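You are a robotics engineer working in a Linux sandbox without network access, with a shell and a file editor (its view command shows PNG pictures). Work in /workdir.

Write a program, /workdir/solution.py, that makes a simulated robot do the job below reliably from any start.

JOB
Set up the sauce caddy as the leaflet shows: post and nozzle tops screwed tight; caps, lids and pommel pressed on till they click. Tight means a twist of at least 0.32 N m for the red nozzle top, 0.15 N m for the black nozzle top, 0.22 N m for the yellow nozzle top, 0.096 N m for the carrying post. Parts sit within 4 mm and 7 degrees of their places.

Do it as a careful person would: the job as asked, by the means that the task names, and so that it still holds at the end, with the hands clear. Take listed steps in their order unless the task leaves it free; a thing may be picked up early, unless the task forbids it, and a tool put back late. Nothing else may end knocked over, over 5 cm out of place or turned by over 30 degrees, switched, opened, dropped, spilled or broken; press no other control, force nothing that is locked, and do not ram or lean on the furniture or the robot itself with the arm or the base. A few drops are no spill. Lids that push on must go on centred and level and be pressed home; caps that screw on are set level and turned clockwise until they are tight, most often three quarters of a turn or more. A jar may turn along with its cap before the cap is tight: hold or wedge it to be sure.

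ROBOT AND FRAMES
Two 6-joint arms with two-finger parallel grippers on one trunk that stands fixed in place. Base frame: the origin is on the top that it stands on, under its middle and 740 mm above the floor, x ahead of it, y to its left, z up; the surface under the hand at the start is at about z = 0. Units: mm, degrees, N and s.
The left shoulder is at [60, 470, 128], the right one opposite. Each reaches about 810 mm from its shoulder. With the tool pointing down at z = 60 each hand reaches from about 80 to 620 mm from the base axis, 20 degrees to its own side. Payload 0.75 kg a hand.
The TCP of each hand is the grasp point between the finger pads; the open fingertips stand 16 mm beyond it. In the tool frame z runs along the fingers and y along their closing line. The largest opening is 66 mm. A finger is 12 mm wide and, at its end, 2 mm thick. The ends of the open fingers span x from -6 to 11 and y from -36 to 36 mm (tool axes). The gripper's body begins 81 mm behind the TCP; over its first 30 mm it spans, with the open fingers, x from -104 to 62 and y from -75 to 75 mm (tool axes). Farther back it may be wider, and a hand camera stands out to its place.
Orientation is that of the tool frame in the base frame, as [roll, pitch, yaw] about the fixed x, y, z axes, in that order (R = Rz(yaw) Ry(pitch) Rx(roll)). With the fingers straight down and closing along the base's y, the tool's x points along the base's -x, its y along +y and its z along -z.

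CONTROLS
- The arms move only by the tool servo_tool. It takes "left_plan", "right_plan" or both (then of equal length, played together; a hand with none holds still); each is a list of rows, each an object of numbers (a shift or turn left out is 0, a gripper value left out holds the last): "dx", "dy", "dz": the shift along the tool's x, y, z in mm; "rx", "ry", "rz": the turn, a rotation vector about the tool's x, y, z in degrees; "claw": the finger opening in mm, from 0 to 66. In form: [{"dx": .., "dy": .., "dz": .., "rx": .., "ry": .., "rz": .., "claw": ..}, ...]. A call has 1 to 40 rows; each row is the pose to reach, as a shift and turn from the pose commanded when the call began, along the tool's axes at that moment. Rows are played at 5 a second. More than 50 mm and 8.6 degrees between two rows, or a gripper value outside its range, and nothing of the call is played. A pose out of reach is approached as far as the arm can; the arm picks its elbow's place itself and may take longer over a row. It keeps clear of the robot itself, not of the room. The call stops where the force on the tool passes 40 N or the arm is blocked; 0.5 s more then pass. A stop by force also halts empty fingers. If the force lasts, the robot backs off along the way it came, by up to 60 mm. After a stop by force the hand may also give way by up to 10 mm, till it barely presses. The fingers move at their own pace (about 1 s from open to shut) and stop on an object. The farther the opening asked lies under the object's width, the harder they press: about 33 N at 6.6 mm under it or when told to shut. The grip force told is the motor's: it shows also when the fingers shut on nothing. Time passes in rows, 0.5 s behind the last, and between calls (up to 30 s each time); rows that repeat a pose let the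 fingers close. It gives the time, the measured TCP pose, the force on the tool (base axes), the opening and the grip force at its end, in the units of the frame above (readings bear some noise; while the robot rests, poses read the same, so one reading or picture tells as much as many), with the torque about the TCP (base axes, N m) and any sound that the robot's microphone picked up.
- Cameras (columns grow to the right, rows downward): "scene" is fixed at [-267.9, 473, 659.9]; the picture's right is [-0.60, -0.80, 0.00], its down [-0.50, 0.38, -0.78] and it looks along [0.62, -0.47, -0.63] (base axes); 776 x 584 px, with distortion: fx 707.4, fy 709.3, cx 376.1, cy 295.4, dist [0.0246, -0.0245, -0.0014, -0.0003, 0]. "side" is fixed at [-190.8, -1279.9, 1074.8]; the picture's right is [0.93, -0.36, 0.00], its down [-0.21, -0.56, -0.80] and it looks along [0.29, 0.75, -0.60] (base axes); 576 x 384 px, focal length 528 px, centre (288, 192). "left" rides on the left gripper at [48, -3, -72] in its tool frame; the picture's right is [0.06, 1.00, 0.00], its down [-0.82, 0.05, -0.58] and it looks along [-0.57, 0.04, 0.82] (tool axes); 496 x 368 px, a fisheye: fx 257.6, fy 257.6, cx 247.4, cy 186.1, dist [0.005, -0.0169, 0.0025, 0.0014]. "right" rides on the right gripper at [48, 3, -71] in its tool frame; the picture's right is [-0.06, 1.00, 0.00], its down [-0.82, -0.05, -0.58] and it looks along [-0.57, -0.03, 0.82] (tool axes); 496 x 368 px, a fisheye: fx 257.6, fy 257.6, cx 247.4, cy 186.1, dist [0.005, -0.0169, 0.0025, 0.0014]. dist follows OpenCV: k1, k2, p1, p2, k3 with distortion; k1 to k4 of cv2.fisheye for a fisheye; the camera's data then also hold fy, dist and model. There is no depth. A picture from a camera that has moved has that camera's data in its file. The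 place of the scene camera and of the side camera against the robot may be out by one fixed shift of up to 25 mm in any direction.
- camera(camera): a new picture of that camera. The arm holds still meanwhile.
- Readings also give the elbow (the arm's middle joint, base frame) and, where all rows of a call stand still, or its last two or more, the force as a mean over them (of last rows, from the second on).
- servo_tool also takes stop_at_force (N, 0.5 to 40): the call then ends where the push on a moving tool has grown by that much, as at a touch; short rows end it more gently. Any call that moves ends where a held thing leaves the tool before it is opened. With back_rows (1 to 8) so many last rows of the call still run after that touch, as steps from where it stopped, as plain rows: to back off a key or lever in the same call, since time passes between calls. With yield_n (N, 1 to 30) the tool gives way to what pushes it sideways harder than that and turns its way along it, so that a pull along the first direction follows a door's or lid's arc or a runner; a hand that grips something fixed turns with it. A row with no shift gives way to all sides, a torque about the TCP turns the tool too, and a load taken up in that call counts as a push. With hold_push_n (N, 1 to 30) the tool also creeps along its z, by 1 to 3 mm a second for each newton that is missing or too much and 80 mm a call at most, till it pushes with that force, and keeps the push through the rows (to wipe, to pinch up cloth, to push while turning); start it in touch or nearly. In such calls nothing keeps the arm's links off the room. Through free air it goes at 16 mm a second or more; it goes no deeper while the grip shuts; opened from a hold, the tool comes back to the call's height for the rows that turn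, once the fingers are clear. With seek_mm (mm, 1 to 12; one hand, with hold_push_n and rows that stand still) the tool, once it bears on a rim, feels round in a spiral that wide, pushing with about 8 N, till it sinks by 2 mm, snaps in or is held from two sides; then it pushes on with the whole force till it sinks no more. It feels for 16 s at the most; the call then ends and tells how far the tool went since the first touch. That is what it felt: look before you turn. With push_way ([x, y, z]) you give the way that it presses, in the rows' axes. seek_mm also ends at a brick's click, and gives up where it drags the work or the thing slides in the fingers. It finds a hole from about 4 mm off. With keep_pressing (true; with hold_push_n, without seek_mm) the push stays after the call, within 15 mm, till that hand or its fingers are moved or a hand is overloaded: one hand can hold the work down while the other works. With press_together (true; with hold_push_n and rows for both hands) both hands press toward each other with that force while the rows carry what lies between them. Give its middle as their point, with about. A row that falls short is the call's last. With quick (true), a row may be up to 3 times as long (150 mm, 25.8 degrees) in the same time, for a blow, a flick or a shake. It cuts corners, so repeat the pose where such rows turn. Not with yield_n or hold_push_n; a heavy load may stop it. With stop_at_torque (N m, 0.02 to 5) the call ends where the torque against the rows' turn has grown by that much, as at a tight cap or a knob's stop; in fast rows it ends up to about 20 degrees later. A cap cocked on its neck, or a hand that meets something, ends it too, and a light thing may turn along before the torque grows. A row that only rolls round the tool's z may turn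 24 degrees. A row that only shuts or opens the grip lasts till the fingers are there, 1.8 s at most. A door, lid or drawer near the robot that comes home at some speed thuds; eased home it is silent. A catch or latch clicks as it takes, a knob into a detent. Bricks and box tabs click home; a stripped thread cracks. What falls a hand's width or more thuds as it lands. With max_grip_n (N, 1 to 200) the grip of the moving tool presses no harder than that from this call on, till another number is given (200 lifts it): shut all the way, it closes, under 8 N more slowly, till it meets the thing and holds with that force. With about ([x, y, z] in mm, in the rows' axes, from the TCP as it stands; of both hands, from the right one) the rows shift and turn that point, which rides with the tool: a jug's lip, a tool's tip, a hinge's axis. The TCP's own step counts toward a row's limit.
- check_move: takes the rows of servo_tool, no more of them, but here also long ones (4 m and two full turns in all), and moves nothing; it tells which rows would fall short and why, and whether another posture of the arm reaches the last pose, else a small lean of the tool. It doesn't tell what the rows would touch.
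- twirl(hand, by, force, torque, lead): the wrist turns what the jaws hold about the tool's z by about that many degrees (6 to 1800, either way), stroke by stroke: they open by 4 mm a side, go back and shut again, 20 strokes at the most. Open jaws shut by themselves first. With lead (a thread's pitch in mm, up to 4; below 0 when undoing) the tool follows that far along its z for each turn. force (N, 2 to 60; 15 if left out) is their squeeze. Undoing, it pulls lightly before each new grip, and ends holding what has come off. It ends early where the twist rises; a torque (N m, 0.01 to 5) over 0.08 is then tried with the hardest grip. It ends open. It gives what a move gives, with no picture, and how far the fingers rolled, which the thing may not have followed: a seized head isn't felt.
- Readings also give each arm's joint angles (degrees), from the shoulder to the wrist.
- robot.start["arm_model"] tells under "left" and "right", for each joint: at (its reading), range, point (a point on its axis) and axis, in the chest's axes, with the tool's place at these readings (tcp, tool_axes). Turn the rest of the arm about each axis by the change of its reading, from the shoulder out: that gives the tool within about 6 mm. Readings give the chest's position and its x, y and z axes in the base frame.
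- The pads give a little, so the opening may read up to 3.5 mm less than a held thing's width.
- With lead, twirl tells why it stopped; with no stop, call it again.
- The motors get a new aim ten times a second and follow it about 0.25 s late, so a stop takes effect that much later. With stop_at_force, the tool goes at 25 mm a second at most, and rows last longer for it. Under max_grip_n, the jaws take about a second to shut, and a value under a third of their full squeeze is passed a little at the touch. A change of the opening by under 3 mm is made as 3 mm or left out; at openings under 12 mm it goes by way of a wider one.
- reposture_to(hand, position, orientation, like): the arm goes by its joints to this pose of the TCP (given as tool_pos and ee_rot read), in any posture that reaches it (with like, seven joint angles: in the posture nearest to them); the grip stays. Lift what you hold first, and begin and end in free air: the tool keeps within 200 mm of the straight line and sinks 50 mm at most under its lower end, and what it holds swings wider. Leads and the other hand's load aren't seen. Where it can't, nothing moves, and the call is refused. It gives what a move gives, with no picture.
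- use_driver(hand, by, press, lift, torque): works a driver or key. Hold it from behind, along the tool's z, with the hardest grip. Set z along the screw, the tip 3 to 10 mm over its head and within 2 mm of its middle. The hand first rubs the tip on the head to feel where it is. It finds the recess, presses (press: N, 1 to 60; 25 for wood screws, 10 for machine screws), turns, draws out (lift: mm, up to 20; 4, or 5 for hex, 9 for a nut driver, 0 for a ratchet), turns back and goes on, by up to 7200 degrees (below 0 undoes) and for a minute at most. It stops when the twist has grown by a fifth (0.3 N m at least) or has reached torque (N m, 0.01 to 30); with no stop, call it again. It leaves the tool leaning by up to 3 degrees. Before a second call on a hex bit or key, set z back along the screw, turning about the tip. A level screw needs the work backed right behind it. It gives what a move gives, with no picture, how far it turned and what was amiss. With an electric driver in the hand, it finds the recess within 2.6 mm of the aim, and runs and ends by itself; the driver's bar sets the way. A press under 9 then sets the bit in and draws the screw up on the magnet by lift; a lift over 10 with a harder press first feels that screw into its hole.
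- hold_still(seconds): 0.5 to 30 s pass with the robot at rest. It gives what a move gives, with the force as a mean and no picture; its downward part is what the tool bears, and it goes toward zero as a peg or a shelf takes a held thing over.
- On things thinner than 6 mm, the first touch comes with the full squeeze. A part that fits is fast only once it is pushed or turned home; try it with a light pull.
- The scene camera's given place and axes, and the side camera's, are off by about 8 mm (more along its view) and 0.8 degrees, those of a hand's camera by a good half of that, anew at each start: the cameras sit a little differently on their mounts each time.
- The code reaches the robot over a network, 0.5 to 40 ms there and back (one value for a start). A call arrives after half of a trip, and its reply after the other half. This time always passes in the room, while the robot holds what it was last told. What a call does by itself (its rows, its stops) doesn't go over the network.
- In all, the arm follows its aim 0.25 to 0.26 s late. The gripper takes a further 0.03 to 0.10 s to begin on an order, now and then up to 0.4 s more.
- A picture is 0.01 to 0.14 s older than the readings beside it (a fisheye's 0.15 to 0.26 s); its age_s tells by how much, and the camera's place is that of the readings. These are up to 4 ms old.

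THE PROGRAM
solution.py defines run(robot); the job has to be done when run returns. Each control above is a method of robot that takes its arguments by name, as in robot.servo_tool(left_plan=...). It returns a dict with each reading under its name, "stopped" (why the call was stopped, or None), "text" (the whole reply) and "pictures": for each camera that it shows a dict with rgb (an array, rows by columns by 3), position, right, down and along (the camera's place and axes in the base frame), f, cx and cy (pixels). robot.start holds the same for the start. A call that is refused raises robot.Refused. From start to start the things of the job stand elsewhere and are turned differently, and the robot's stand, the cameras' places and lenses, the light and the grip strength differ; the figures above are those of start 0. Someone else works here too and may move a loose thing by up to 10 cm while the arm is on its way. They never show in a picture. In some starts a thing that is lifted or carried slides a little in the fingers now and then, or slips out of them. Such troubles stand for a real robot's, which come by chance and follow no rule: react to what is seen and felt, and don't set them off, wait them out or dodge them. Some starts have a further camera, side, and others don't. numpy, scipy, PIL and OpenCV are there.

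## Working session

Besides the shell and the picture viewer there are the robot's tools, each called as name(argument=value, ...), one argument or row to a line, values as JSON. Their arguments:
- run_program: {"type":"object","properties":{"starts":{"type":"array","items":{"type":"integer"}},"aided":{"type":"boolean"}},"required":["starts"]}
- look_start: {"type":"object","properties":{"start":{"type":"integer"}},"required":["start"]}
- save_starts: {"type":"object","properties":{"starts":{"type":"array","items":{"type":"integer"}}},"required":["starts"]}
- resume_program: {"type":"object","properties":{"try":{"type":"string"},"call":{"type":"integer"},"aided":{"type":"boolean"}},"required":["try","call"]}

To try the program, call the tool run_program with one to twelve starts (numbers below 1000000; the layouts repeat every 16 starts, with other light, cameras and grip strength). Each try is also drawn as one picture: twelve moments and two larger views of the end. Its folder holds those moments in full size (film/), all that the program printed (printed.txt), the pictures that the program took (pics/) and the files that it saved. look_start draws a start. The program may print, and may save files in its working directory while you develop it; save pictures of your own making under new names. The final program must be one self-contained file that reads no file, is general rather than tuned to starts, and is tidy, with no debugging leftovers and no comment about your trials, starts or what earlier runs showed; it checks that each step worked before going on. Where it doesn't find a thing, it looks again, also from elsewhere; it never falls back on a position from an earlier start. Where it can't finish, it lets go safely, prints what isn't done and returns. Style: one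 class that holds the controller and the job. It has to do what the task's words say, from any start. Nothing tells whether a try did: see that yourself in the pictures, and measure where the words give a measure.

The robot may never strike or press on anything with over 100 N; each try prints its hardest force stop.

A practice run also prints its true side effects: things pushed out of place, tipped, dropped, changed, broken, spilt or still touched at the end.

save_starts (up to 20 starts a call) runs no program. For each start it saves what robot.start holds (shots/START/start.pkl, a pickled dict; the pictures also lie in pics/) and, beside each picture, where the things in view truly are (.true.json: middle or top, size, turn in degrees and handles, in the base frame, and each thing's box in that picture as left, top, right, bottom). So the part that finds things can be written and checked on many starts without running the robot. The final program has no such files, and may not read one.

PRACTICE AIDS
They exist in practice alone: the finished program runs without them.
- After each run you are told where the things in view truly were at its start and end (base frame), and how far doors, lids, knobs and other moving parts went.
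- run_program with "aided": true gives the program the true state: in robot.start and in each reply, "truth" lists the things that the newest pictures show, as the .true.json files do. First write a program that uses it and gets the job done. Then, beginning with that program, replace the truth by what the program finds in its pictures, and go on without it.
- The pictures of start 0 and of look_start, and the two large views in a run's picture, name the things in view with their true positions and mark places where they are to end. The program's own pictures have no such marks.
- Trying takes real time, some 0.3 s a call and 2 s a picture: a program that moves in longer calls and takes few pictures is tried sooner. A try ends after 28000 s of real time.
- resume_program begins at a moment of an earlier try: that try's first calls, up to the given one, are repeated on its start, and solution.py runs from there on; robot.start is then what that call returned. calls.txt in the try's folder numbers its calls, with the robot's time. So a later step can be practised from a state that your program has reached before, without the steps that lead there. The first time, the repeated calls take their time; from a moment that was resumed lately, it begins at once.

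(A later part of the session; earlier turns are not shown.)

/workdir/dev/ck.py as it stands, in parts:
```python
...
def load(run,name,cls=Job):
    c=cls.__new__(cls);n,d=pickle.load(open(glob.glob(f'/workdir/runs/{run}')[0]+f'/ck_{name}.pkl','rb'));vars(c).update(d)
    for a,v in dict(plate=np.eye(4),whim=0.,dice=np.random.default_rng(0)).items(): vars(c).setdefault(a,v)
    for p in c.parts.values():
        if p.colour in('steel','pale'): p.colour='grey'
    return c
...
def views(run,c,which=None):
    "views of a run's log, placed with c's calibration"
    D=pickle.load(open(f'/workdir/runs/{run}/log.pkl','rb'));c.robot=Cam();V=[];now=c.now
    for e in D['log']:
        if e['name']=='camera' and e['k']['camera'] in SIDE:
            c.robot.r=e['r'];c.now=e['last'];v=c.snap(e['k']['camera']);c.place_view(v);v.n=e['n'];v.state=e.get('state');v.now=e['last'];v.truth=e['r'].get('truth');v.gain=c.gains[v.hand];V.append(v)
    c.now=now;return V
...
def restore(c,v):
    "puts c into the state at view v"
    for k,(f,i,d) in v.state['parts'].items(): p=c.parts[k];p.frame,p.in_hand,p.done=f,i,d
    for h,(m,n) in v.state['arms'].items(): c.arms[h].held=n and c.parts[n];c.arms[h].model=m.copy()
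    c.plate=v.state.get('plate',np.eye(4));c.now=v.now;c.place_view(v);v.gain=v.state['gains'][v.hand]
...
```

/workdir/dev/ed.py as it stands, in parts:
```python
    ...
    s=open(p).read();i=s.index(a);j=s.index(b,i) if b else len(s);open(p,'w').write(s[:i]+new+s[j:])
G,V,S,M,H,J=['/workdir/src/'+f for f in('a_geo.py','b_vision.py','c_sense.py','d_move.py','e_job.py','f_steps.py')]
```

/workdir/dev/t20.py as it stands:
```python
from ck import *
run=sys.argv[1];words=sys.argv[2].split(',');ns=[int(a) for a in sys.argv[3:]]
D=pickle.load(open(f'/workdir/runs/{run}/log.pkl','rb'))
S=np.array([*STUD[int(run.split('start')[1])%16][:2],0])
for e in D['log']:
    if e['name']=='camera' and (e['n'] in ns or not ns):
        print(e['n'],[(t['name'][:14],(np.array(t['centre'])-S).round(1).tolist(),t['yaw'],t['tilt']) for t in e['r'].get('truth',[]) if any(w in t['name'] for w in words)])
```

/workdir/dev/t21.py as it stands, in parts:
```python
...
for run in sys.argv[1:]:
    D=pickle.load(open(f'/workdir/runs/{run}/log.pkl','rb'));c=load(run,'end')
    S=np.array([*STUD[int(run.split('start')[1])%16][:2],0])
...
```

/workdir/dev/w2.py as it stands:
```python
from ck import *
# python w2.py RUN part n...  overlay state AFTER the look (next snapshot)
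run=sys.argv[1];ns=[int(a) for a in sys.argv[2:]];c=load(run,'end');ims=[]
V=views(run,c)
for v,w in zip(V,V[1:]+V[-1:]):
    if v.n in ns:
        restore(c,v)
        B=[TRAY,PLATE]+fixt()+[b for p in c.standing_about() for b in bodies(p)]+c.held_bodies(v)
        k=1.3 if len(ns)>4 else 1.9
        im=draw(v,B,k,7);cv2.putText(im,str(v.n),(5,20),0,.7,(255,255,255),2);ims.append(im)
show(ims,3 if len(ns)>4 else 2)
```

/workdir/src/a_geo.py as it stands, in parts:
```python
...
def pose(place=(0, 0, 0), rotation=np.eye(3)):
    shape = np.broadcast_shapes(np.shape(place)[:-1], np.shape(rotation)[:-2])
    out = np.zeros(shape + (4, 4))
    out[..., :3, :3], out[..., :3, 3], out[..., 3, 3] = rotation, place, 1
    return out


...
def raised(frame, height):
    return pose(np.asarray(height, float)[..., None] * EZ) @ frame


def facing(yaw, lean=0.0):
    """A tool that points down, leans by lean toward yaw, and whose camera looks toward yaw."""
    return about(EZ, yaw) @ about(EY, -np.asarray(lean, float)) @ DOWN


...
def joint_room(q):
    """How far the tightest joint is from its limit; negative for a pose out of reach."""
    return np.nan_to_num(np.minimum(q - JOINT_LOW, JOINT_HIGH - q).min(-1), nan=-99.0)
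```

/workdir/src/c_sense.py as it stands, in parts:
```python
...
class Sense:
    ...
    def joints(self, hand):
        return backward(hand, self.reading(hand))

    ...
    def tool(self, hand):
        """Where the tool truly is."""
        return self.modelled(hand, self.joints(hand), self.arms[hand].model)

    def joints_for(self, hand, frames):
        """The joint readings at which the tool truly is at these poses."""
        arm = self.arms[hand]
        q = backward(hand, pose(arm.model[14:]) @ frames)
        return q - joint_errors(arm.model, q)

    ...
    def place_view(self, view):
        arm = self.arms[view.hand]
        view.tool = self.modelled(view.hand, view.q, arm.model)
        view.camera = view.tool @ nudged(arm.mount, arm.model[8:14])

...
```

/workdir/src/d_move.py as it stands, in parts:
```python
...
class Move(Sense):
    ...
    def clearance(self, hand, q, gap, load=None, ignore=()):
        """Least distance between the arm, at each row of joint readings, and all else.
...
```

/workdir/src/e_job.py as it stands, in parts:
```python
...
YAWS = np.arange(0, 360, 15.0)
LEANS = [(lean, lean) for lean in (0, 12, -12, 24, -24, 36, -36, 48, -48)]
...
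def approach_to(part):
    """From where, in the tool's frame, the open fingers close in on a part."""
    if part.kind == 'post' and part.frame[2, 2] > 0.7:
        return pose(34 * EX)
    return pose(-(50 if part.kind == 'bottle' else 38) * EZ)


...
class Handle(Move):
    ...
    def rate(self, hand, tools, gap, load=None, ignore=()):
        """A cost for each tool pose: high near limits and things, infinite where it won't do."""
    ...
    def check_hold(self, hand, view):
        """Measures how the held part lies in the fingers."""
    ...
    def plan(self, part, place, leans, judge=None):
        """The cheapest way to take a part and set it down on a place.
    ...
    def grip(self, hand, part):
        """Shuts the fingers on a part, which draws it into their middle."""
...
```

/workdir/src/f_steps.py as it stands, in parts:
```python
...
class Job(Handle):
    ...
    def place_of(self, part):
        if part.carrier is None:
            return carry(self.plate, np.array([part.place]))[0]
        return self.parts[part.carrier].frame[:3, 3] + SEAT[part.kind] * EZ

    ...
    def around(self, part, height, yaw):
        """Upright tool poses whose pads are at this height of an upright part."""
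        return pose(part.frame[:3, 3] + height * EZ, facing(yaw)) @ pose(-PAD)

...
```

View /workdir/tmp/a.png

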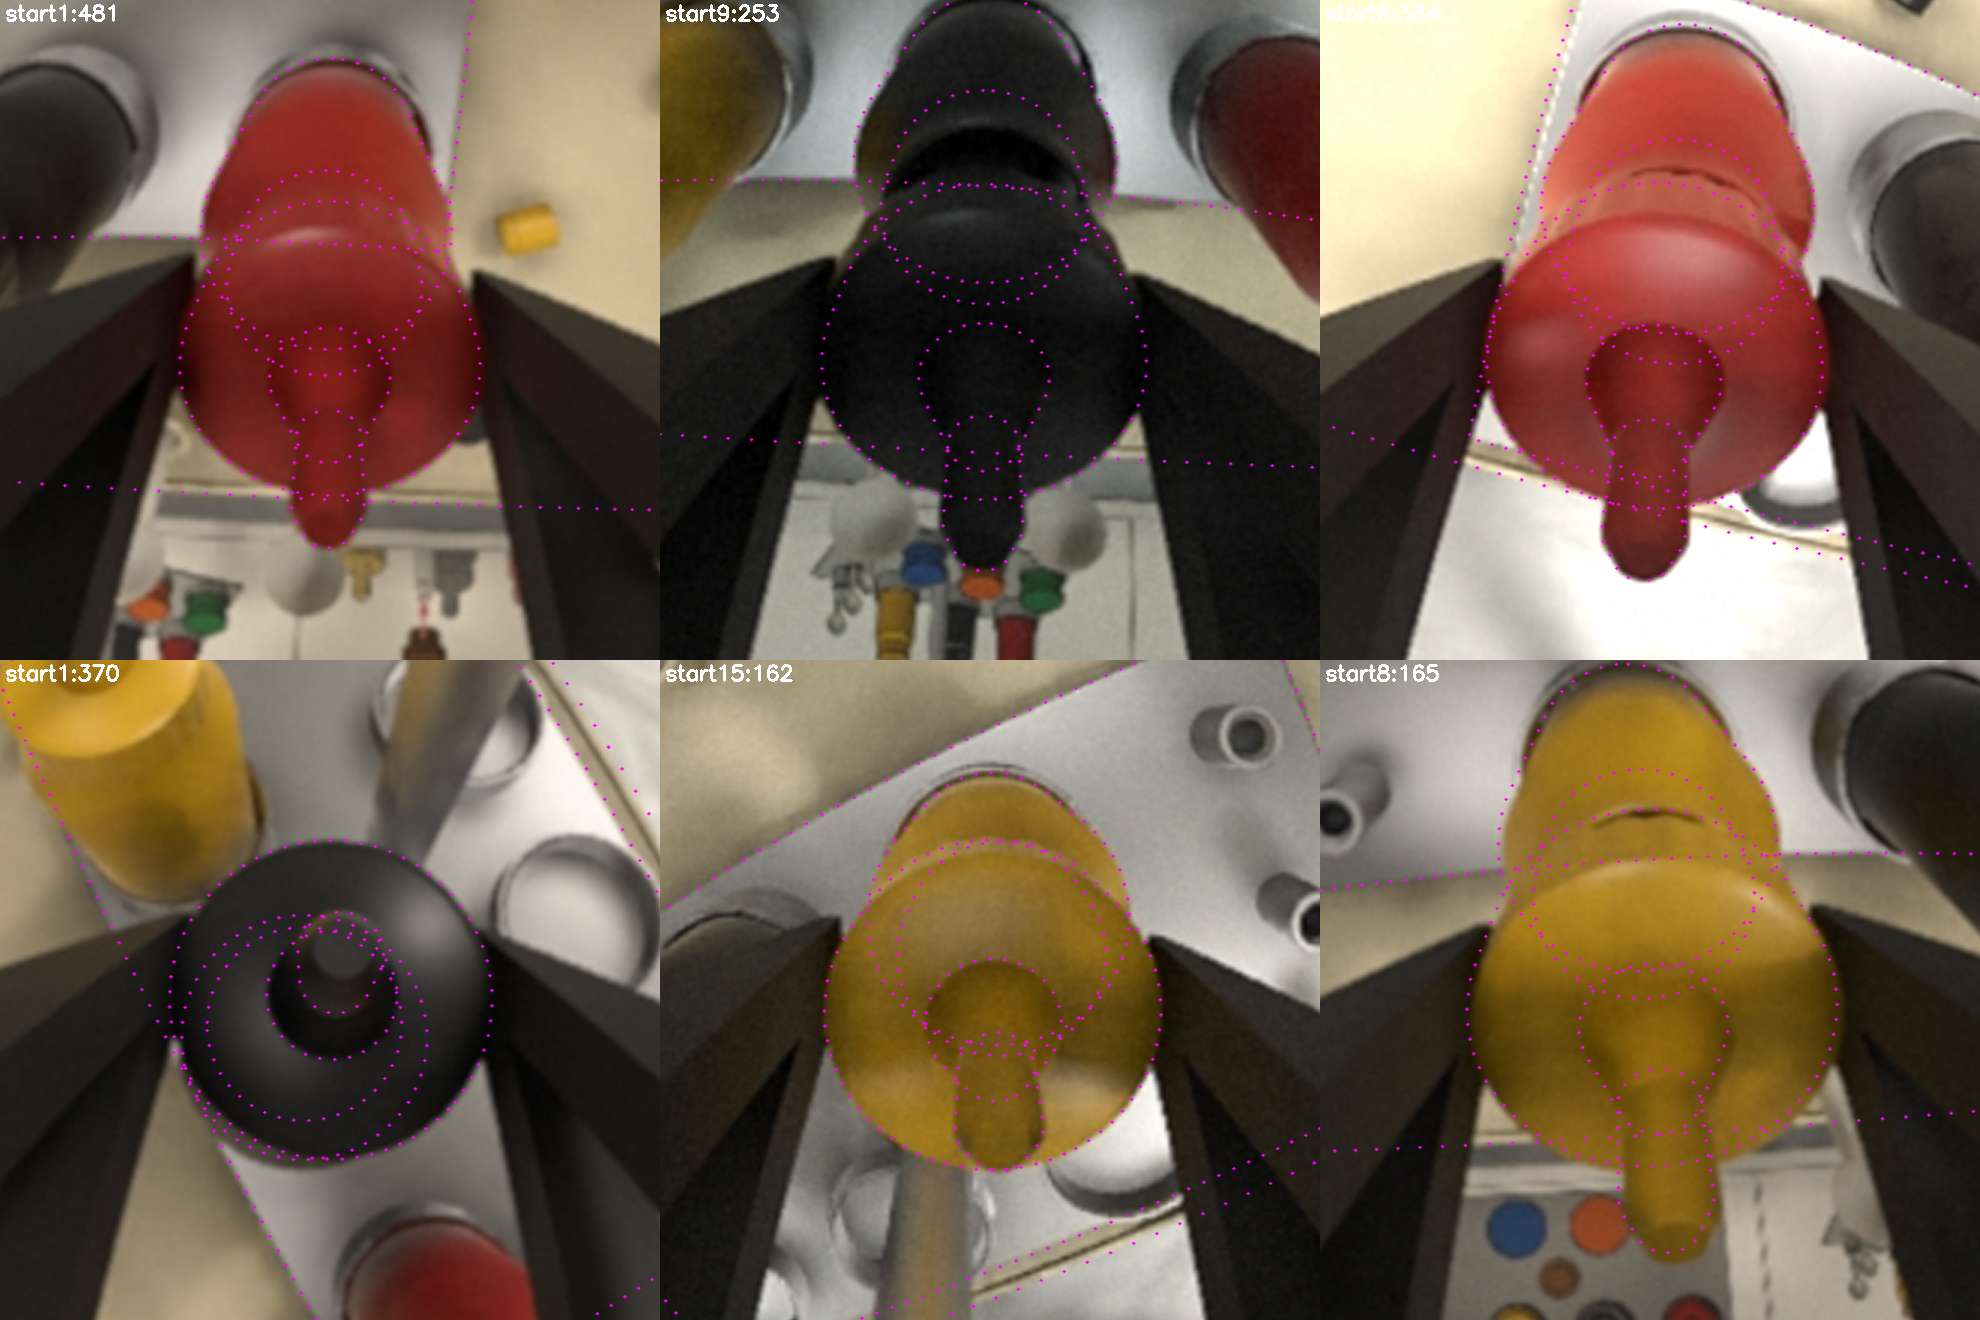

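```bash
cd /workdir/dev && cat > t22.py <<'E'
from ck import *
TN={'bottle':'{} squeeze bottle','nozzle':'{} nozzle top','cap':'{} tip cap','pot':'{} relish pot','lid':'{} pot lid'}
def true_of(p,v,S):
    for t in v.truth or []:
        if p.kind in TN and t['name']==TN[p.kind].format(p.colour): return np.array(t['centre'])-S,t['tilt']
def holds(run):
    c=load(run,'end');S=np.array([*STUD[int(run.split('start')[1])%16][:2],0]);V=views(run,c);last=None
    for v,w in zip(V,V[1:]):
        name=v.state['arms'][v.hand][1];fresh=name!=last;last=name
        if name:
            restore(c,v);c.arms[v.hand].model=w.state['arms'][v.hand][0].copy();c.place_view(v);p=c.parts[name];t=true_of(p,v,S)
            if t: yield c,v,p,t,fresh
def err(v,p,t):
    f=v.tool@p.in_hand;e=f[:3,3]+f[:3,2]*HEIGHT[p.kind]/2-t[0]
    return e@v.tool[:3,:3],np.degrees(np.arccos(f[2,2]))
if __name__=='__main__':
  for run in sys.argv[1:]:
    for c,v,p,t,fresh in holds(run):
        if fresh:
            a=err(v,p,t);s=c.check_hold(v.hand,v);b=err(v,p,t)
            print(run[4:],v.n,v.hand[0],f'{p.name:14}','lean %3.0f'%np.degrees(np.arcsin(p.in_hand[0,2])),'prior',a[0],'%.0f'%a[1],'post',b[0],'%.0f'%b[1],'true',t[1],'%.2f'%s)
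E
python t22.py 033_start{1,3,4,6,8,9,13,15} | sort -k4,5 -s | cut -c1-130
```

```text
start1 132 l black bottle   lean  -6 prior [-3.6 -0.4 -6.7] 0 post [-2.4 -0.4  0.5] 6 true 1 0.52
start1 241 l black bottle   lean -12 prior [-1.5  0.3 -1.6] 0 post [-1.   0.4 -0.8] 0 true 2 0.51
start3 138 l black bottle   lean -12 prior [0.2 0.2 0.5] 0 post [0.4 0.5 0.4] 1 true 1 0.74
start4 130 l black bottle   lean -12 prior [ 0.9 -0.   1. ] 0 post [1.  0.2 0.3] 0 true 0 0.70
start6 133 l black bottle   lean -12 prior [ 1.  -0.2 -0.1] 0 post [0.9 0.2 0.3] 0 true 0 0.66
start8 118 l black bottle   lean -25 prior [-0.8 -0.9  1.5] 0 post [ 0.1 -0.8  0.1] 0 true 0 0.77
start9 139 l black bottle   lean  -0 prior [ 4.2  0.3 -1.3] 1 post [ 4.2  0.1 -1.1] 1 true 1 0.57
start13 138 l black bottle   lean -12 prior [1.1 0.9 1.2] 0 post [0.7 0.7 0.4] 0 true 0 0.62
start15 124 l black bottle   lean   0 prior [ 2.2 -0.1  1.8] 0 post [1.2 0.2 0.8] 0 true 0 0.79
start1 370 l black nozzle   lean  36 prior [-0.5 -1.8  2.3] 0 post [-0.3 -1.8 -0.5] 0 true 0 0.82
start3 239 l black nozzle   lean -12 prior [ 1.4 -0.8  0.3] 0 post [ 0.8 -0.1 -0.5] 0 true 0 0.81
start4 244 l black nozzle   lean -11 prior [ 0.1 -0.6  1.8] 0 post [-0.  -0.5  0.7] 0 true 0 0.79
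start6 261 l black nozzle   lean  24 prior [-1.1 -0.4  0.4] 1 post [-1.2  0.5 -0.3] 1 true 1 0.96
start8 210 l black nozzle   lean  36 prior [ 1.8 -0.2  2.3] 0 post [-0.7  0.  -0.3] 0 true 1 0.86
start9 253 l black nozzle   lean  -0 prior [0.6 0.8 1.7] 1 post [-4.6  0.2  3.7] 0 true 1 0.70
start13 247 l black nozzle   lean -12 prior [0.5 0.8 1.9] 0 post [-3.9  0.8  3.5] 0 true 0 0.57
start3 433 r blue pot       lean -12 prior [-0.1 -0.1  1.4] 0 post [0.1 0.1 0.3] 0 true 1 0.67
start3 418 r orange pot     lean -11 prior [ 1.5 -1.2  0.8] 0 post [ 0.4 -0.6  0.3] 1 true 1 0.92
start1 287 l red bottle     lean  -0 prior [-0.3 -0.4 -1.5] 0 post [ 0.3 -0.4  0.1] 1 true 1 0.93
start3 155 l red bottle     lean  -0 prior [ 0.7 -0.2  1.7] 0 post [0.7 0.2 0.7] 0 true 0 0.97
start4 147 l red bottle     lean   0 prior [3.4 0.  1.4] 0 post [1.2 0.  0.4] 0 true 0 0.93
start6 157 l red bottle     lean  -0 prior [ 2.5 -0.4 -0.7] 0 post [ 1.  -0.   0.1] 1 true 0 0.96
start8 136 l red bottle     lean -12 prior [ 1.6 -1.4  1.6] 0 post [ 0.4 -1.4  0.3] 0 true 0 0.93
start9 163 l red bottle     lean  -1 prior [ 2.8 -0.   0.1] 1 post [-0.2 -0.8  0.9] 1 true 1 0.78
start13 158 l red bottle     lean   0 prior [0.5 0.7 0.9] 0 post [0.4 0.6 0.5] 0 true 0 0.96
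start15 141 l red bottle     lean   0 prior [ 1.9 -0.6  0.7] 0 post [1.5 0.  0.2] 0 true 0 0.95
start1 481 l red nozzle     lean  -0 prior [ 1.5 -0.3  0.8] 0 post [-0.2 -0.2 -0.3] 0 true 0 0.91
start3 314 l red nozzle     lean   0 prior [1.4 0.3 1. ] 0 post [0.6 1.  0.3] 0 true 0 0.98
start4 311 l red nozzle     lean   1 prior [ 0.8  0.  -0. ] 0 post [ 1.   0.3 -0.1] 0 true 0 0.98
start6 384 l red nozzle     lean   0 prior [ 2.2 -0.9  0.4] 0 post [-1.7 -0.1  1.8] 0 true 1 0.84
start6 489 l red nozzle     lean -23 prior [ 1.4 -1.1  1.1] 0 post [ 1.  -0.3  0.5] 0 true 1 0.95
start8 271 l red nozzle     lean -12 prior [ 0.5 -0.4  1.9] 0 post [-0.1 -0.3  0.5] 0 true 0 0.99
start9 328 l red nozzle     lean   0 prior [ 3.2  2.  -0.2] 1 post [ 2.3  1.  -0.6] 1 true 1 0.81
start13 307 l red nozzle     lean   0 prior [-1.   0.3 -0.4] 0 post [ 0.1  0.1 -0. ] 0 true 0 0.95
start15 489 l red nozzle     lean   0 prior [ 1.8 -0.2  1.7] 0 post [1.  0.1 0.4] 0 true 0 0.97
start1 101 l yellow bottle  lean  -0 prior [ 0.1 -0.8 -0. ] 0 post [-0.1 -0.9 -1.7] 0 true 0 0.91
start1 114 r yellow bottle  lean -12 prior [-2.3 -0.5 -7.4] 1 post [ 0.1 -0.1 -0.5] 0 true 0 0.89
start3 105 l yellow bottle  lean  24 prior [ 0.4 -0.7  2.2] 0 post [-0.1 -0.4  0.5] 0 true 0 0.82
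start3 120 r yellow bottle  lean -13 prior [-3.  -0.  -2.2] 1 post [-0.6  0.2 -0.6] 0 true 0 0.79
start4 100 l yellow bottle  lean  -0 prior [ 1.5 -0.2 -0.6] 0 post [ 1.3 -0.  -0.9] 1 true 1 0.93
start4 114 r yellow bottle  lean -12 prior [ 1.3 -0.4  0.5] 1 post [ 0.5 -0.4 -0.5] 1 true 1 0.94
start6 103 l yellow bottle  lean  23 prior [ 2.7 -0.9 -3.5] 0 post [-0.  -0.4 -1.7] 1 true 2 0.88
start6 117 r yellow bottle  lean   0 prior [ 0.9 -0.6 -1.2] 1 post [ 0.9 -0.6 -0.3] 1 true 1 0.93
start8 101 r yellow bottle  lean -49 prior [-1.5 -0.3  2.1] 1 post [-0.2  0.  -0.2] 1 true 1 0.94
start9 105 l yellow bottle  lean -12 prior [-0.5  0.2  2.6] 0 post [-0.6 -0.4 -0.2] 0 true 0 0.90
start9 119 r yellow bottle  lean  -0 prior [-0.3  0.9  0.3] 0 post [-0.2  0.7  0.2] 0 true 0 0.89
start13 101 l yellow bottle  lean  37 prior [1.5 0.1 0.9] 1 post [ 0.8  0.  -0.1] 1 true 1 0.79
start13 116 r yellow bottle  lean  -0 prior [0.8 0.6 0.9] 1 post [ 0.6  0.3 -0.9] 0 true 1 0.95
start15 106 l yellow bottle  lean  24 prior [2.6 0.4 2.4] 0 post [0.6 0.5 0.7] 0 true 0 0.90
start1 303 l yellow nozzle  lean   0 prior [-1.9 -0.2 -0.9] 0 post [-1.2 -0.1 -0.5] 0 true 0 0.97
start1 317 r yellow nozzle  lean   1 prior [ 0.2 -0.2  0.8] 1 post [-0.5  0.1  0.1] 1 true 1 0.98
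start3 171 l yellow nozzle  lean   0 prior [ 0.  -0.5  1.6] 0 post [0.4 0.2 0.1] 0 true 0 0.98
start3 188 r yellow nozzle  lean   1 prior [ 1.5 -0.3 -1.4] 1 post [ 1.  -0.  -0.4] 1 true 1 0.97
start4 163 l yellow nozzle  lean -11 prior [ 2.2 -0.8  0.3] 0 post [ 1.5 -0.6 -0.2] 0 true 1 0.98
start4 180 r yellow nozzle  lean   0 prior [0.2 0.4 0.2] 1 post [0.7 0.7 0.2] 1 true 1 0.97
start6 185 l yellow nozzle  lean   0 prior [ 3.  -1.2 -0.5] 0 post [ 0.9 -0.5 -1.4] 0 true 0 0.93
start6 203 r yellow nozzle  lean   0 prior [ 0.8 -0.1 -0.6] 1 post [ 1.1  0.1 -0.3] 1 true 1 0.97
start8 151 l yellow nozzle  lean   0 prior [ 0.2 -0.9  1.3] 0 post [ 0.2 -0.9  0.6] 0 true 0 0.98
start8 165 r yellow nozzle  lean   0 prior [ 0.9 -0.2  0.4] 1 post [ 0.2  0.3 -0.2] 1 true 1 0.95
start9 182 l yellow nozzle  lean   0 prior [ 2.7  0.1 -1.8] 1 post [ 0.6 -1.  -1.9] 1 true 0 0.93
start9 198 r yellow nozzle  lean   0 prior [2.5 1.  0.3] 0 post [ 1.4  0.8 -0.6] 0 true 0 0.94
start13 179 l yellow nozzle  lean   0 prior [1.2 0.3 0.1] 0 post [-0.   0.  -1.1] 1 true 0 0.98
start13 194 r yellow nozzle  lean  -0 prior [0.9 0.2 0.7] 1 post [ 0.3  0.2 -0.8] 1 true 1 0.99
start15 162 l yellow nozzle  lean  12 prior [1.2 0.2 0.4] 0 post [ 0.8  0.4 -0. ] 1 true 0 0.95
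start15 260 l yellow nozzle  lean  13 prior [3.3 0.2 1.3] 0 post [-1.5  0.5  2.7] 1 true 0 0.83
```

```bash
cd /workdir/dev && cat > replay.py <<'E'
import sys,pickle,time,io,contextlib;sys.path[:0]=['/workdir/src']
from f_steps import *
class Done(Exception): pass
class Replay:
    Refused=type('R',(Exception,),{})
    def __init__(s,run): D=pickle.load(open(f'/workdir/runs/{run}/log.pkl','rb'));s.start=D['start'];s.log=D['log'];s.i=0
    def __getattr__(s,name):
        def g(**k):
            if s.i>=len(s.log) or s.log[s.i]['name']!=name: raise Done(s.i)
            s.i+=1;return s.log[s.i-1]['r']
        return g
if __name__=='__main__':
    import cProfile,pstats
    c=Job(Replay(sys.argv[1]));p=cProfile.Profile();t=time.process_time()
    try:
        with contextlib.redirect_stdout(io.StringIO()): p.runcall(c.work)
    except Exception as e: print(repr(e))
    print('cpu',time.process_time()-t)
    pstats.Stats(p).sort_stats('cumtime').print_stats(28)
E
python replay.py 033_start4 | cut -c1-130 | grep -v "^$"; ls -l --time-style=full-iso ../runs/033_start*/ck_{survey,red_nozzle,end}.pkl | awk '{print $7,$9}' | cut -c1-8,19-; nproc
```

```text
NameError("name 'level_grid' is not defined")
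cpu 41.651168343
         22393490 function calls (22381804 primitive calls) in 41.945 seconds
   Ordered by: cumulative time
   List reduced from 514 to 28 due to restriction <28>
   ncalls  tottime  percall  cumtime  percall filename:lineno(function)
        1    0.000    0.000   41.945   41.945 /workdir/src/f_steps.py:277(work)
        8    0.000    0.000   37.185    4.648 /workdir/src/f_steps.py:227(mount)
        8    0.001    0.000   31.677    3.960 /workdir/src/f_steps.py:41(insert)
     2595    3.415    0.001   27.613    0.011 /workdir/src/d_move.py:60(clearance)
        8    0.000    0.000   20.158    2.520 /workdir/src/e_job.py:359(fetch)
        3    0.000    0.000   16.405    5.468 /workdir/src/f_steps.py:65(stand_in)
     1707    0.081    0.000   15.360    0.009 /workdir/src/e_job.py:40(rate)
        4    0.000    0.000   15.194    3.798 /workdir/src/f_steps.py:74(set_on_thread)
    40/33    0.003    0.000   14.997    0.454 /workdir/src/d_move.py:236(travel)
      816    0.000    0.000   14.479    0.018 {built-in method builtins.next}
       82    0.001    0.000   14.479    0.177 /workdir/src/d_move.py:247(<genexpr>)
       42    0.117    0.003   14.478    0.345 /workdir/src/d_move.py:120(route)
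     1050    0.025    0.000   13.157    0.013 /workdir/src/d_move.py:126(clear)
     2302    0.026    0.000   12.382    0.005 /workdir/src/d_move.py:130(<genexpr>)
     1062    0.002    0.000   12.382    0.012 {built-in method builtins.all}
       24    0.027    0.001   12.028    0.501 /workdir/src/e_job.py:205(plan)
      552    0.007    0.000   11.589    0.021 /workdir/src/e_job.py:229(<genexpr>)
   100318    1.474    0.000    8.087    0.000 /workdir/src/a_geo.py:30(turn)
    94167    0.213    0.000    7.825    0.000 /workdir/src/a_geo.py:38(about)
   867756    7.413    0.000    7.413    0.000 {method 'reduce' of 'numpy.ufunc' objects}
        2    0.000    0.000    6.891    3.446 /workdir/src/e_job.py:266(hand_over)
    11386    0.237    0.000    5.769    0.001 /workdir/src/a_geo.py:93(arm_points)
    43542    5.751    0.000    5.751    0.000 /workdir/src/d_move.py:25(cylinder_distance)
       48    0.037    0.001    4.976    0.104 /workdir/src/c_sense.py:174(look)
        9    0.001    0.000    4.970    0.552 /workdir/src/e_job.py:317(take)
        3    0.000    0.000    4.900    1.633 /workdir/src/f_steps.py:208(screw_nozzle)
        1    0.001    0.001    4.760    4.760 /workdir/src/e_job.py:88(survey)
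22:56:54 ../runs/033_start1/ck_end.pkl
22:56:48 ../runs/033_start1/ck_red_nozzle.pkl
22:35:08 ../runs/033_start1/ck_survey.pkl
22:50:59 ../runs/033_start13/ck_end.pkl
22:50:51 ../runs/033_start13/ck_red_nozzle.pkl
22:35:05 ../runs/033_start13/ck_survey.pkl
22:56:57 ../runs/033_start15/ck_end.pkl
22:56:50 ../runs/033_start15/ck_red_nozzle.pkl
22:35:06 ../runs/033_start15/ck_survey.pkl
23:01:11 ../runs/033_start3/ck_end.pkl
22:52:17 ../runs/033_start3/ck_red_nozzle.pkl
22:34:36 ../runs/033_start3/ck_survey.pkl
22:52:23 ../runs/033_start4/ck_end.pkl
22:52:18 ../runs/033_start4/ck_red_nozzle.pkl
22:34:34 ../runs/033_start4/ck_survey.pkl
22:56:28 ../runs/033_start6/ck_end.pkl
22:56:24 ../runs/033_start6/ck_red_nozzle.pkl
22:34:32 ../runs/033_start6/ck_survey.pkl
22:49:38 ../runs/033_start8/ck_end.pkl
22:49:33 ../runs/033_start8/ck_red_nozzle.pkl
22:34:30 ../runs/033_start8/ck_survey.pkl
22:52:36 ../runs/033_start9/ck_end.pkl
22:52:31 ../runs/033_start9/ck_red_nozzle.pkl
22:35:03 ../runs/033_start9/ck_survey.pkl
2
```

```bash
cd /workdir && sed -n '/MARK yellow_nozzle/,/MARK trouble309/p' runs/033_start6/out.txt | cut -c1-150 | grep -v "check_hold\|sight\|entered"; sed -n '/>mount red nozzle/,$p' runs/033_start6/out.txt | cut -c1-150 | head -16;  sed -n '/>mount red nozzle/,$p' runs/033_start9/out.txt | cut -c1-150 | head -14; sed -n '/>mount green pot/,$p' runs/033_start3/out.txt | cut -c1-150 | grep -v "^>\|^MARK\|^mount" | head -120
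```

```text
MARK yellow_nozzle call 251 t=384.6
mount yellow nozzle -> None  [251]
>mount black nozzle [251] t=384.6
  >take black nozzle left <[ 0.   4.7 17.4] z[ -0.  -23.3 -52.3]> [251] t=384.6
    refit black nozzle -> True 0.95 <[-61.6 429.4   0.2] z[-0.   0.  57.3]> [254]
    refit black nozzle -> True 0.89 <[-61.9 429.4  -0.6] z[-0.   0.  57.3]> [256]
  take black nozzle -> True  [259]
   down [-0.5 -0.5  5.2]
  !reach_round black nozzle Trouble('no clear way for the arm') [309]
!mount black nozzle Trouble('no clear way for the arm') [309]
black nozzle: no clear way for the arm
>recover black nozzle [309] t=448.2
MARK trouble309 call 309 t=448.2
>mount red nozzle [358] t=528.3
  >take red nozzle left <[ 0.3  0.4 18.5] z[ -0.   -0.  -57.3]> [358] t=528.3
    !refit red nozzle Trouble('the red nozzle is not where it was') [361]
  !take red nozzle Trouble('the red nozzle is not where it was') [361]
!mount red nozzle Trouble('the red nozzle is not where it was') [361]
red nozzle: the red nozzle is not where it was
>recover red nozzle [361] t=537.9
MARK trouble361 call 361 t=537.9
  find red nozzle -> None <[ 38.4 294.8  28.9] z[51.1 25.9  0. ]> [367]
recover red nozzle -> None  [367]
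>mount red nozzle [367] t=549.8
  righting red nozzle -> {cost=11.15 hand=left grip=<[-8.   0.  14.8] z[ 41.9  -0.  -39.1]> lean=43 goal=<[-199.1  206.4    3.4] z[ 7.  -7.  56.4]>}  
  >take red nozzle left <[-8.   0.  14.8] z[ 41.9  -0.  -39.1]> [367] t=549.8
    !refit red nozzle Trouble('the red nozzle is not where it was') [369]
  !take red nozzle Trouble('the red nozzle is not where it was') [369]
!mount red nozzle Trouble('the red nozzle is not where it was') [369]
>mount red nozzle [312] t=468.7
  >take red nozzle left <[-0.5 -0.1 18.5] z[ -0.    0.  -57.3]> [312] t=468.7
    !refit red nozzle Trouble('the red nozzle is not where it was') [314]
  !take red nozzle Trouble('the red nozzle is not where it was') [314]
!mount red nozzle Trouble('the red nozzle is not where it was') [314]
red nozzle: the red nozzle is not where it was
>recover red nozzle [314] t=472.0
MARK trouble314 call 314 t=472.0
  find red nozzle -> None <[129.  273.3   9. ] z[ 0.   0.  57.3]> [318]
recover red nozzle -> None  [318]
>mount red nozzle [318] t=476.8
  >take red nozzle left <[-0.4 -0.4 18.5] z[  0.    0.  -57.3]> [318] t=476.8
    refit red nozzle -> True 0.85 <[129.6 273.5   8.8] z[ 0.   0.  57.3]> [320]
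    refit red nozzle -> True 0.60 <[131.2 273.7   8.9] z[ 0.   0.  57.3]> [323]
  >take green pot right <[-1.6  0.4 44.4] z[ 11.5  -3.1 -56. ]> [403] t=631.8
  !take green pot Trouble('no clear way for the arm') [403]
!mount green pot Trouble('no clear way for the arm') [403]
green pot: no clear way for the arm
  !find green pot Trouble('no clear way for the arm') [404]
!recover green pot Trouble('no clear way for the arm') [404]
green pot: no clear way for the arm
  !find green pot Trouble('no clear way for the arm') [405]
!recover green pot Trouble('no clear way for the arm') [405]
green pot: no clear way for the arm
  !find green pot Trouble('no clear way for the arm') [406]
!recover green pot Trouble('no clear way for the arm') [406]
green pot: no clear way for the arm
  !find green pot Trouble('no clear way for the arm') [407]
!recover green pot Trouble('no clear way for the arm') [407]
green pot: no clear way for the arm
  !find green pot Trouble('no clear way for the arm') [408]
!recover green pot Trouble('no clear way for the arm') [408]
green pot: no clear way for the arm
  >take orange pot right <[-1.7 -0.  44.4] z[ 11.9   0.  -56. ]> [409] t=646.5
    refit orange pot -> True 0.94 <[ -47.1 -195.3    8.9] z[-0.   0.  57.3]> [411]
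    refit orange pot -> True 0.72 <[ -47.9 -195.6    8.5] z[ 0.   0.  57.3]> [413]
  take orange pot -> True  [416]
  check_hold right -> 0.92 <[ 6.1  0.6 41.4] z[-11.4   0.  -56.2]> [418]
   entered [0.8 0.2 5.1]
   down [ 0.9  0.5 -0.8]
  refit orange pot -> True 0.77 <[-52.8  36.3  15.1] z[-0.   0.  57.3]> [424]
  >take blue pot right <[-1.5 -0.8 44.4] z[ 10.3   6.  -56. ]> [424] t=666.2
    refit blue pot -> True 0.88 <[  26.9 -249.9    9.1] z[-0.   0.  57.3]> [426]
    refit blue pot -> True 0.81 <[  27.3 -250.2    8.3] z[ 0.   0.  57.3]> [428]
  take blue pot -> True  [431]
  check_hold right -> 0.66 <[ 8.1  0.2 41.6] z[-12.1   0.1 -56. ]> [433]
   entered [0.6 0.7 7.8]
   down [0.9 0.9 0.3]
  refit blue pot -> True 0.65 <[-48.9 -41.7  15.1] z[-0.   0.  57.3]> [442]
  >take orange lid right <[-0.   2.7 17.7] z[  0.  -11.9 -56. ]> [444] t=689.8
    refit orange lid -> True 0.96 <[  31.4 -353.4    9.5] z[ 0.  -0.  57.3]> [446]
    refit orange lid -> True 0.97 <[  30.7 -353.4    8.6] z[-0.   0.  57.3]> [448]
  take orange lid -> True  [451]
  check_hold right -> 0.96 <[-0.5  0.4 16. ] z[ 12.   -0.1 -56. ]> [453]
  sight orange pot -> 0.00 <[-52.9  36.4  15.1] z[-0.   0.  57.3]> [453]
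   entered [0.4 1.6 7.3]
  check_hold right -> 0.96 <[-0.5  0.4 16.1] z[ 11.8  -0.2 -56.1]> [458]
  sight orange pot -> 0.00 <[-52.8  36.5  15.1] z[-0.   0.  57.3]> [458]
   entered [ 0.3 -0.3  4.2]
   press 6 [ 0.2 -0.7  1.7] [0.1, 1.8, 4.8] False
   press 11 [-0.1 -1.  -0.4] [0.4, 0.1, 9.3] False
   [464 servo_tool] heard: snap
   press 16 [ 0.3 -0.7 -1.3] [1.9, 2.2, 18.3] True
  >take blue lid right <[-0.  -1.7 17.9] z[  0.   11.9 -56. ]> [466] t=718.8
    refit blue lid -> True 0.69 <[ 122.2 -349.3    9.1] z[ 0.   0.  57.3]> [468]
    refit blue lid -> True 0.50 <[ 122.6 -350.8    9.2] z[-0.  -0.  57.3]> [472]
  take blue lid -> True  [475]
  check_hold right -> 0.77 <[ 4.3  0.5 16.4] z[-12.    0.1 -56. ]> [477]
  sight blue pot -> 0.37 <[-48.9 -41.3  15.1] z[-0.   0.  57.3]> [477]
   entered [1.  2.5 7.5]
  check_hold right -> 0.80 <[ 4.6  0.6 16.6] z[-12.1   0.2 -56. ]> [484]
  sight blue pot -> 0.42 <[-48.8 -41.4  15.1] z[-0.   0.  57.3]> [484]
   entered [0.2 1.5 6.5]
  check_hold right -> 0.77 <[ 4.7  0.7 16.9] z[-12.4   0.3 -55.9]> [489]
  sight blue pot -> 0.41 <[-48.8 -41.4  15.1] z[-0.   0.  57.3]> [489]
   entered [-0.2  1.9  6.5]
  check_hold right -> 0.81 <[ 4.8  0.7 16.8] z[-12.6   0.4 -55.9]> [494]
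  sight blue pot -> 0.41 <[-48.8 -41.4  15.1] z[-0.   0.  57.3]> [494]
   entered [1.5 1.2 6.3]
   press 6 [ 0.7 -0.1  2.2] [0.8, 0.0, 5.8] False
   press 11 [-0.4 -2.8 -0.3] [-1.5, -1.1, 8.2] False
   [503 servo_tool] heard: snap
   press 16 [-0.2 -2.8 -1.8] [0.3, 1.1, 17.6] True
  >take first spoon right <[-1.9 -3.3 63.8] z[ 11.7  20.2 -52.3]> [505] t=760.4
    refit first spoon -> True 0.49 <[149.6  14.5   9. ] z[-0.   0.1 57.3]> [507]
    refit first spoon -> True 0.52 <[149.4  14.    9.1] z[-0.1  0.2 57.3]> [509]
  take first spoon -> True  [511]
  check_hold right -> 0.81 <[25.9  0.7 59.3] z[-25.7  -0.1 -51.2]> [513]
   entered [ 3.4  7.  28.9]
  check_hold right -> 0.71 <[27.9  0.7 57.9] z[-27.6  -0.  -50.2]> [517]
   entered [-0.   1.  20.1]
   down [-0.1  0.6  0.2]
  refit first spoon -> True 0.44 <[ -54.5 -120.9   15. ] z[-0.   0.1 57.3]> [523]
  >take second spoon right <[ 1.5 -5.6 62.8] z[ -8.7  32.5 -46.4]> [523] t=783.4
    refit second spoon -> True 0.38 <[149.9  64.9   8.9] z[ 0.1  0.1 57.3]> [525]
    refit second spoon -> True 0.48 <[150.5  64.9   9.2] z[-0.2  0.1 57.3]> [527]
  take second spoon -> True  [529]
  check_hold right -> 0.47 <[36.2  0.6 50. ] z[-37.7  -0.2 -43.1]> [531]
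   entered [ 1.4 -0.6 19. ]
   down [ 1.2  0.  -0.8]
  refit second spoon -> True 0.55 <[   2.1 -120.    15.1] z[-0.  -0.  57.3]> [537]
  hand_over third spoon -> {cost=10.90 hand=left grip=<[ 0.2  0.4 64.5] z[  0.    0.  -57.3]> lean=0 goal=<[-149.1  113.3    0. ] z[ 0.   0.  57.3]>} 
  >take third spoon right <[ 1.5 -5.6 62.8] z[ -8.7  32.5 -46.4]> [537] t=805.3
    refit third spoon -> True 0.57 <[150.4 115.    9. ] z[-0.2  0.  57.3]> [539]
    refit third spoon -> True 0.57 <[150.7 114.6   9.4] z[-0.2  0.1 57.3]> [541]
  take third spoon -> True  [543]
  check_hold right -> 0.53 <[31.5 -0.2 58.9] z[-32.    0.1 -47.5]> [545]
   entered [-0.   1.7 19.9]
   down [-0.1  1.3 -0.9]
  refit third spoon -> True 0.41 <[  56.6 -118.8   15. ] z[ 0.1  0.  57.3]> [552]
  >take pommel right <[-0.4  0.4 33. ] z[  0.   -0.  -57.3]> [552] t=826.8
    refit pommel -> True 0.90 <[ 153.6 -149.5    9.1] z[ 0.  -0.  57.3]> [554]
    refit pommel -> True 0.84 <[ 153.6 -149.9    9.1] z[ 0.  -0.  57.3]> [556]
  take pommel -> True  [560]
  check_hold right -> 0.93 <[ 0.   0.5 32.3] z[  0.2  -0.  -57.3]> [562]
   entered [-0.5 -0.5  8. ]
   press 6 [-0.6 -0.6  4.1] [4.3, 9.9, 6.3] False
   press 11 [-1.1 -1.7 -0.8] [-3.8, -7.3, 2.4] False
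   press 16 [-0.8 -1.5 -1.3] [1.7, 4.0, 21.2] False
   [572 servo_tool] heard: snap
   press 21 [-0.8 -1.3 -2. ] [2.9, 4.7, 26.5] True
LEFT OVER ['yellow cap', 'black cap', 'red cap', 'green pot', 'green lid'] plate <[-0.5 -0.7  0. ] z[ 0.   0.  57.3]> 0.91
```

```bash
cd /workdir/dev && cat z1.py | head -40; cat > lay.py <<'E'
from ck import *
import json
def layout(n):
    out={}
    for f in glob.glob(f'/workdir/shots/{n}/pics/*.true.json')+glob.glob(f'/workdir/shots/{n}/*.true.json'):
        d=json.load(open(f));d=d['things'] if isinstance(d,dict) and 'things' in d else d
        for t in d:
            if 'spoon' not in t['name']: out[t['name']]=t
    return out
if __name__=='__main__':
    L=[layout(n) for n in range(16)]
    print(list(L[0].values())[0])
    for k in L[0]:
        print(f'{k:22}',' '.join('%d,%d'%tuple(np.array(l[k]['centre'][:2])-STUD[n]) if k in l else '-' for n,l in enumerate(L)))
E
python lay.py
```

```text
from ck import *
c=load('032_start0','end');c.clicked=False
import time
for k in ('orange lid','blue lid','green lid'):
    p=c.parts[k];t=time.time();w=c.plan(p,c.place_of(p),LEANS);print(k,p.frame[:3,3],w.cost,getattr(w,'hand',0),getattr(w,'lean',0),time.time()-t)
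    t=time.time();w=c.hand_over(p,c.place_of(p),LEANS);print('  ',w.cost,time.time()-t)
p=c.parts['red cap']
for fr in (p.frame,resting('cap',np.array([-122.,196,0]),unit(np.array([.5,.86,0]))),resting('cap',np.array([-122.,196,0]),-EZ)):
    p.frame=fr
    for i in range(3):
        if p.frame[2,2]>.7: break
        t=time.time();w=c.righting(p);print(i,w.cost,w.hand,w.lean,w.goal[:3,3],w.goal[:3,2],time.time()-t);a=w.goal[:3,2];p.frame=resting('cap',w.goal[:3,3]+9*a,EZ if a[2]>.7 else unit(a*[1,1,0]))
{'name': 'red squeeze bottle', 'centre': [328.0, 292.0, 66.0], 'size': [48.0, 48.0, 114.0], 'yaw': -123.0, 'tilt': 0, 'foot_top_z': [9.0, 123.0], 'box': [296, 80, 353, 142]}
red squeeze bottle     51,347 205,449 40,350 61,335 179,439 139,187 137,265 64,343 183,451 131,347 199,448 91,340 193,450 131,363 137,222 161,275
black squeeze bottle   115,199 120,295 130,350 134,445 130,350 110,318 116,444 198,448 131,366 157,450 154,300 194,433 109,446 84,478 176,433 37,444
yellow squeeze bottle  -144,386 -50,350 -50,350 -106,428 -54,423 -179,392 -159,415 -149,254 -42,302 -188,274 -136,305 -177,273 -162,253 -191,404 -45,277 -45,300
green relish pot       130,-220 130,-220 130,-220 161,-241 108,-239 130,-220 122,-225 130,-220 130,-220 130,-220 116,-225 135,-193 130,-220 160,-238 160,-218 130,-220
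orange relish pot      -65,-237 -58,-228 -71,-220 -47,-195 -68,-222 -50,-220 -50,-220 -63,-199 -59,-244 -50,-220 -50,-220 -50,-220 -50,-220 -50,-220 -62,-286 -65,-221
blue relish pot        64,-205 40,-220 30,-224 27,-250 21,-232 40,-220 40,-220 40,-220 40,-220 46,-239 40,-220 40,-220 40,-220 72,-214 74,-229 58,-198
red nozzle top         130,273 42,463 194,446 130,273 104,264 95,253 128,340 103,226 91,446 124,210 68,343 130,273 44,329 102,292 151,343 137,363
red tip cap            -123,196 19,229 -142,179 -78,196 -84,210 -120,231 -80,193 -112,158 -145,135 -131,228 -134,104 -71,226 -124,197 -18,193 -84,221 -55,225
black nozzle top       -72,279 -168,402 -260,251 -145,279 -70,294 -50,273 -62,428 -45,427 -215,385 -53,291 -50,273 -21,348 -160,362 -35,300 -217,301 -134,340
black tip cap          121,423 146,169 60,292 142,164 142,185 46,432 109,73 63,294 155,170 46,416 38,428 156,334 83,195 188,432 49,448 108,148
yellow nozzle top      40,273 40,273 114,201 72,439 40,273 40,273 63,290 137,332 56,242 52,226 40,273 40,273 63,269 40,273 40,273 45,247
yellow tip cap         85,430 76,181 78,420 123,34 161,231 162,250 155,168 177,380 43,364 176,183 114,227 56,204 38,429 124,150 64,184 142,161
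green pot lid          -58,-318 -50,-320 -8,-415 -65,-333 -50,-320 -50,-320 -129,-369 -263,-298 -50,-320 -52,-308 -50,-337 -232,-359 -205,-325 -50,-320 -20,-448 -50,-320
```

```bash
cd /workdir/dev && cat > z2.py <<'E'
from ck import *
c=load('033_start15','trouble369')
p=c.parts['black nozzle'];print(p.frame[:3,3],c.arms['left'].model[14:])
for lean in (-48,-36,-24,-12,0,12,24,36,48):
    takes=pose(p.frame[:3,3]+8*EZ,facing(YAWS,lean))@pose(-PAD)
    out=[]
    for tools,g in((takes,62),(takes@approach_to(p),62),(raised(takes,28),40)):
        q=c.joints_for('left',tools);out.append(np.where(joint_room(q)>0,c.clearance('left',np.nan_to_num(q),g,None,[p]),-99))
    print(lean,np.min(out,0).round().astype(int))
c=load('033_start6','trouble309');p=c.parts['black nozzle']
for h in SIDE:
    t=c.around(p,8,YAWS);print(h,c.rate(h,t,52,ignore=[p]).round(),'\n',c.rate(h,raised(t,15),62).round(),c.joints(h),c.arms[h].parked)
c=load('033_start3','trouble403');p=c.parts['green pot'];w=c.plan(p,c.place_of(p),LEANS);print(w.cost,w.hand,w.lean)
g=p.frame@w.grip@approach_to(p);q=c.joints_for(w.hand,g);print(q,c.clearance(w.hand,q[None],66),c.joints(w.hand),c.clearance(w.hand,c.joints(w.hand)[None],66),c.joints('left'),c.arms['left'].parked,c.clearance('left',c.joints('left')[None],66),c.tool('left'))
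E
python z2.py
```

```text
[-133.4  339.6    0. ] [230.5  -6.3   0. ]
-48 [-15 -23 -43 -58 -99 -99 -99 -99 -99 -99 -99 -99 -99 -99 -12  -6  -6  -6  -6 -15 -15 -15 -15 -15]
-36 [-17 -33 -44 -58 -99 -99 -99 -99 -99 -99 -99 -99 -99 -99 -17  -6   1   0   0   0  -3  -2   1  -6]
-24 [-28 -38 -44 -58 -99 -99 -99 -99 -99 -99 -99 -58 -44 -39 -28 -13  -1   0   0   0   0   1  -1 -13]
-12 [-39 -39 -44 -55 -53 -99 -99 -99 -99 -99 -52 -55 -44 -39 -39 -29 -13 -11 -12  -9 -12 -11 -12 -28]
0 [-44 -39 -44 -42 -30 -55 -71 -99 -71 -55 -30 -42 -44 -39 -44 -43 -31 -24 -28 -26 -28 -24 -31 -43]
12 [-44 -39 -38 -28 -27 -43 -50 -99 -99 -44 -27 -28 -38 -39 -44 -55 -53 -99 -99 -99 -99 -99 -53 -55]
24 [-44 -38 -28 -14 -17 -24 -99 -99 -99 -24 -17 -14 -28 -38 -44 -58 -99 -99 -99 -99 -99 -99 -99 -58]
36 [-99 -99 -17  -7  -1   0 -99 -99 -99 -99  -1  -7 -17 -32 -44 -58 -99 -99 -99 -99 -99 -99 -99 -99]
48 [-99 -99 -13  -2   1 -99 -99 -99 -99 -99 -99  -2 -12 -23 -43 -58 -99 -99 -99 -99 -99 -99 -99 -99]
left [inf inf inf inf inf inf inf inf inf inf inf inf inf inf inf inf inf inf inf inf inf inf inf inf] 
 [inf inf inf inf inf inf inf inf inf inf inf inf inf inf inf inf inf inf inf inf inf inf inf inf] [ 43.4 -21.5  99.3   1.9 100.8  47.1] True
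right [12. 12. 12. 12. 12. 12. 12. 37. 21. 22. 38. 13. 11. 10. 10. inf inf 10. 10. inf 22. 21. 37. 15.] 
 [inf inf inf inf inf inf inf inf inf inf inf inf inf 24. 24. inf inf 24. 24. inf inf inf inf inf] [ 42.4 -21.1  99.7  -1.  102.3  38.9] False
4.2374381616546355 right 12
[ 27.1   8.7 107.3  -5.9  54.1  17.1] [23.1] [ 48.7  32.8  22.7 -12.8 124.   35.7] [-8.8] [ 42.9 -21.2  99.4   2.7 102.7  43.8] True [146.6] [[ -1.    0.   -0.  -45.2]
 [  0.    1.   -0.  356. ]
 [  0.   -0.   -1.  289.7]
 [  0.    0.    0.    1. ]]
```

```bash
cd /workdir/dev && python t20.py 033_start6 'red no' | awk '{k=$2$3$4$5$6$7$8$9; if(k!=p && length($0)>10)print; p=k}' | head -8; python t20.py 033_start9 'red no' | awk '{k=$2$3$4$5$6$7$8$9; if(k!=p && length($0)>10)print; p=k}' | head -5; grep -h "red nozzle <" ../runs/033_start{6,9}/out.txt; python w2.py 033_start6 361 365 367 369
```

```text
6 [('red nozzle top', [128.0, 340.0, 31.0], -124.0, 0)]
361 [('red nozzle top', [41.0, 295.0, 31.0], -124.0, 0)]
384 [('red nozzle top', [50.0, 121.0, 165.0], -139.0, 1)]
388 [('red nozzle top', [53.0, 123.0, 167.0], -139.0, 0)]
397 [('red nozzle top', [54.0, 122.0, 163.0], -139.0, 3)]
402 [('red nozzle top', [54.0, 122.0, 165.0], -139.0, 3)]
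407 [('red nozzle top', [52.0, 123.0, 163.0], -139.0, 3)]
412 [('red nozzle top', [53.0, 123.0, 164.0], -139.0, 3)]
6 [('red nozzle top', [124.0, 210.0, 31.0], -17.0, 0)]
173 [('red nozzle top', [129.0, 273.0, 31.0], -18.0, 0)]
328 [('red nozzle top', [48.0, 119.0, 170.0], -48.0, 1)]
332 [('red nozzle top', [50.0, 118.0, 161.0], -48.0, 1)]
338 [('red nozzle top', [52.0, 117.0, 165.0], -48.0, 1)]
   red nozzle <[128.4 339.5   9. ] z[-0.  -0.  57.3]>
   red nozzle <[123.9 209.5   9. ] z[-0.   0.  57.3]>
```

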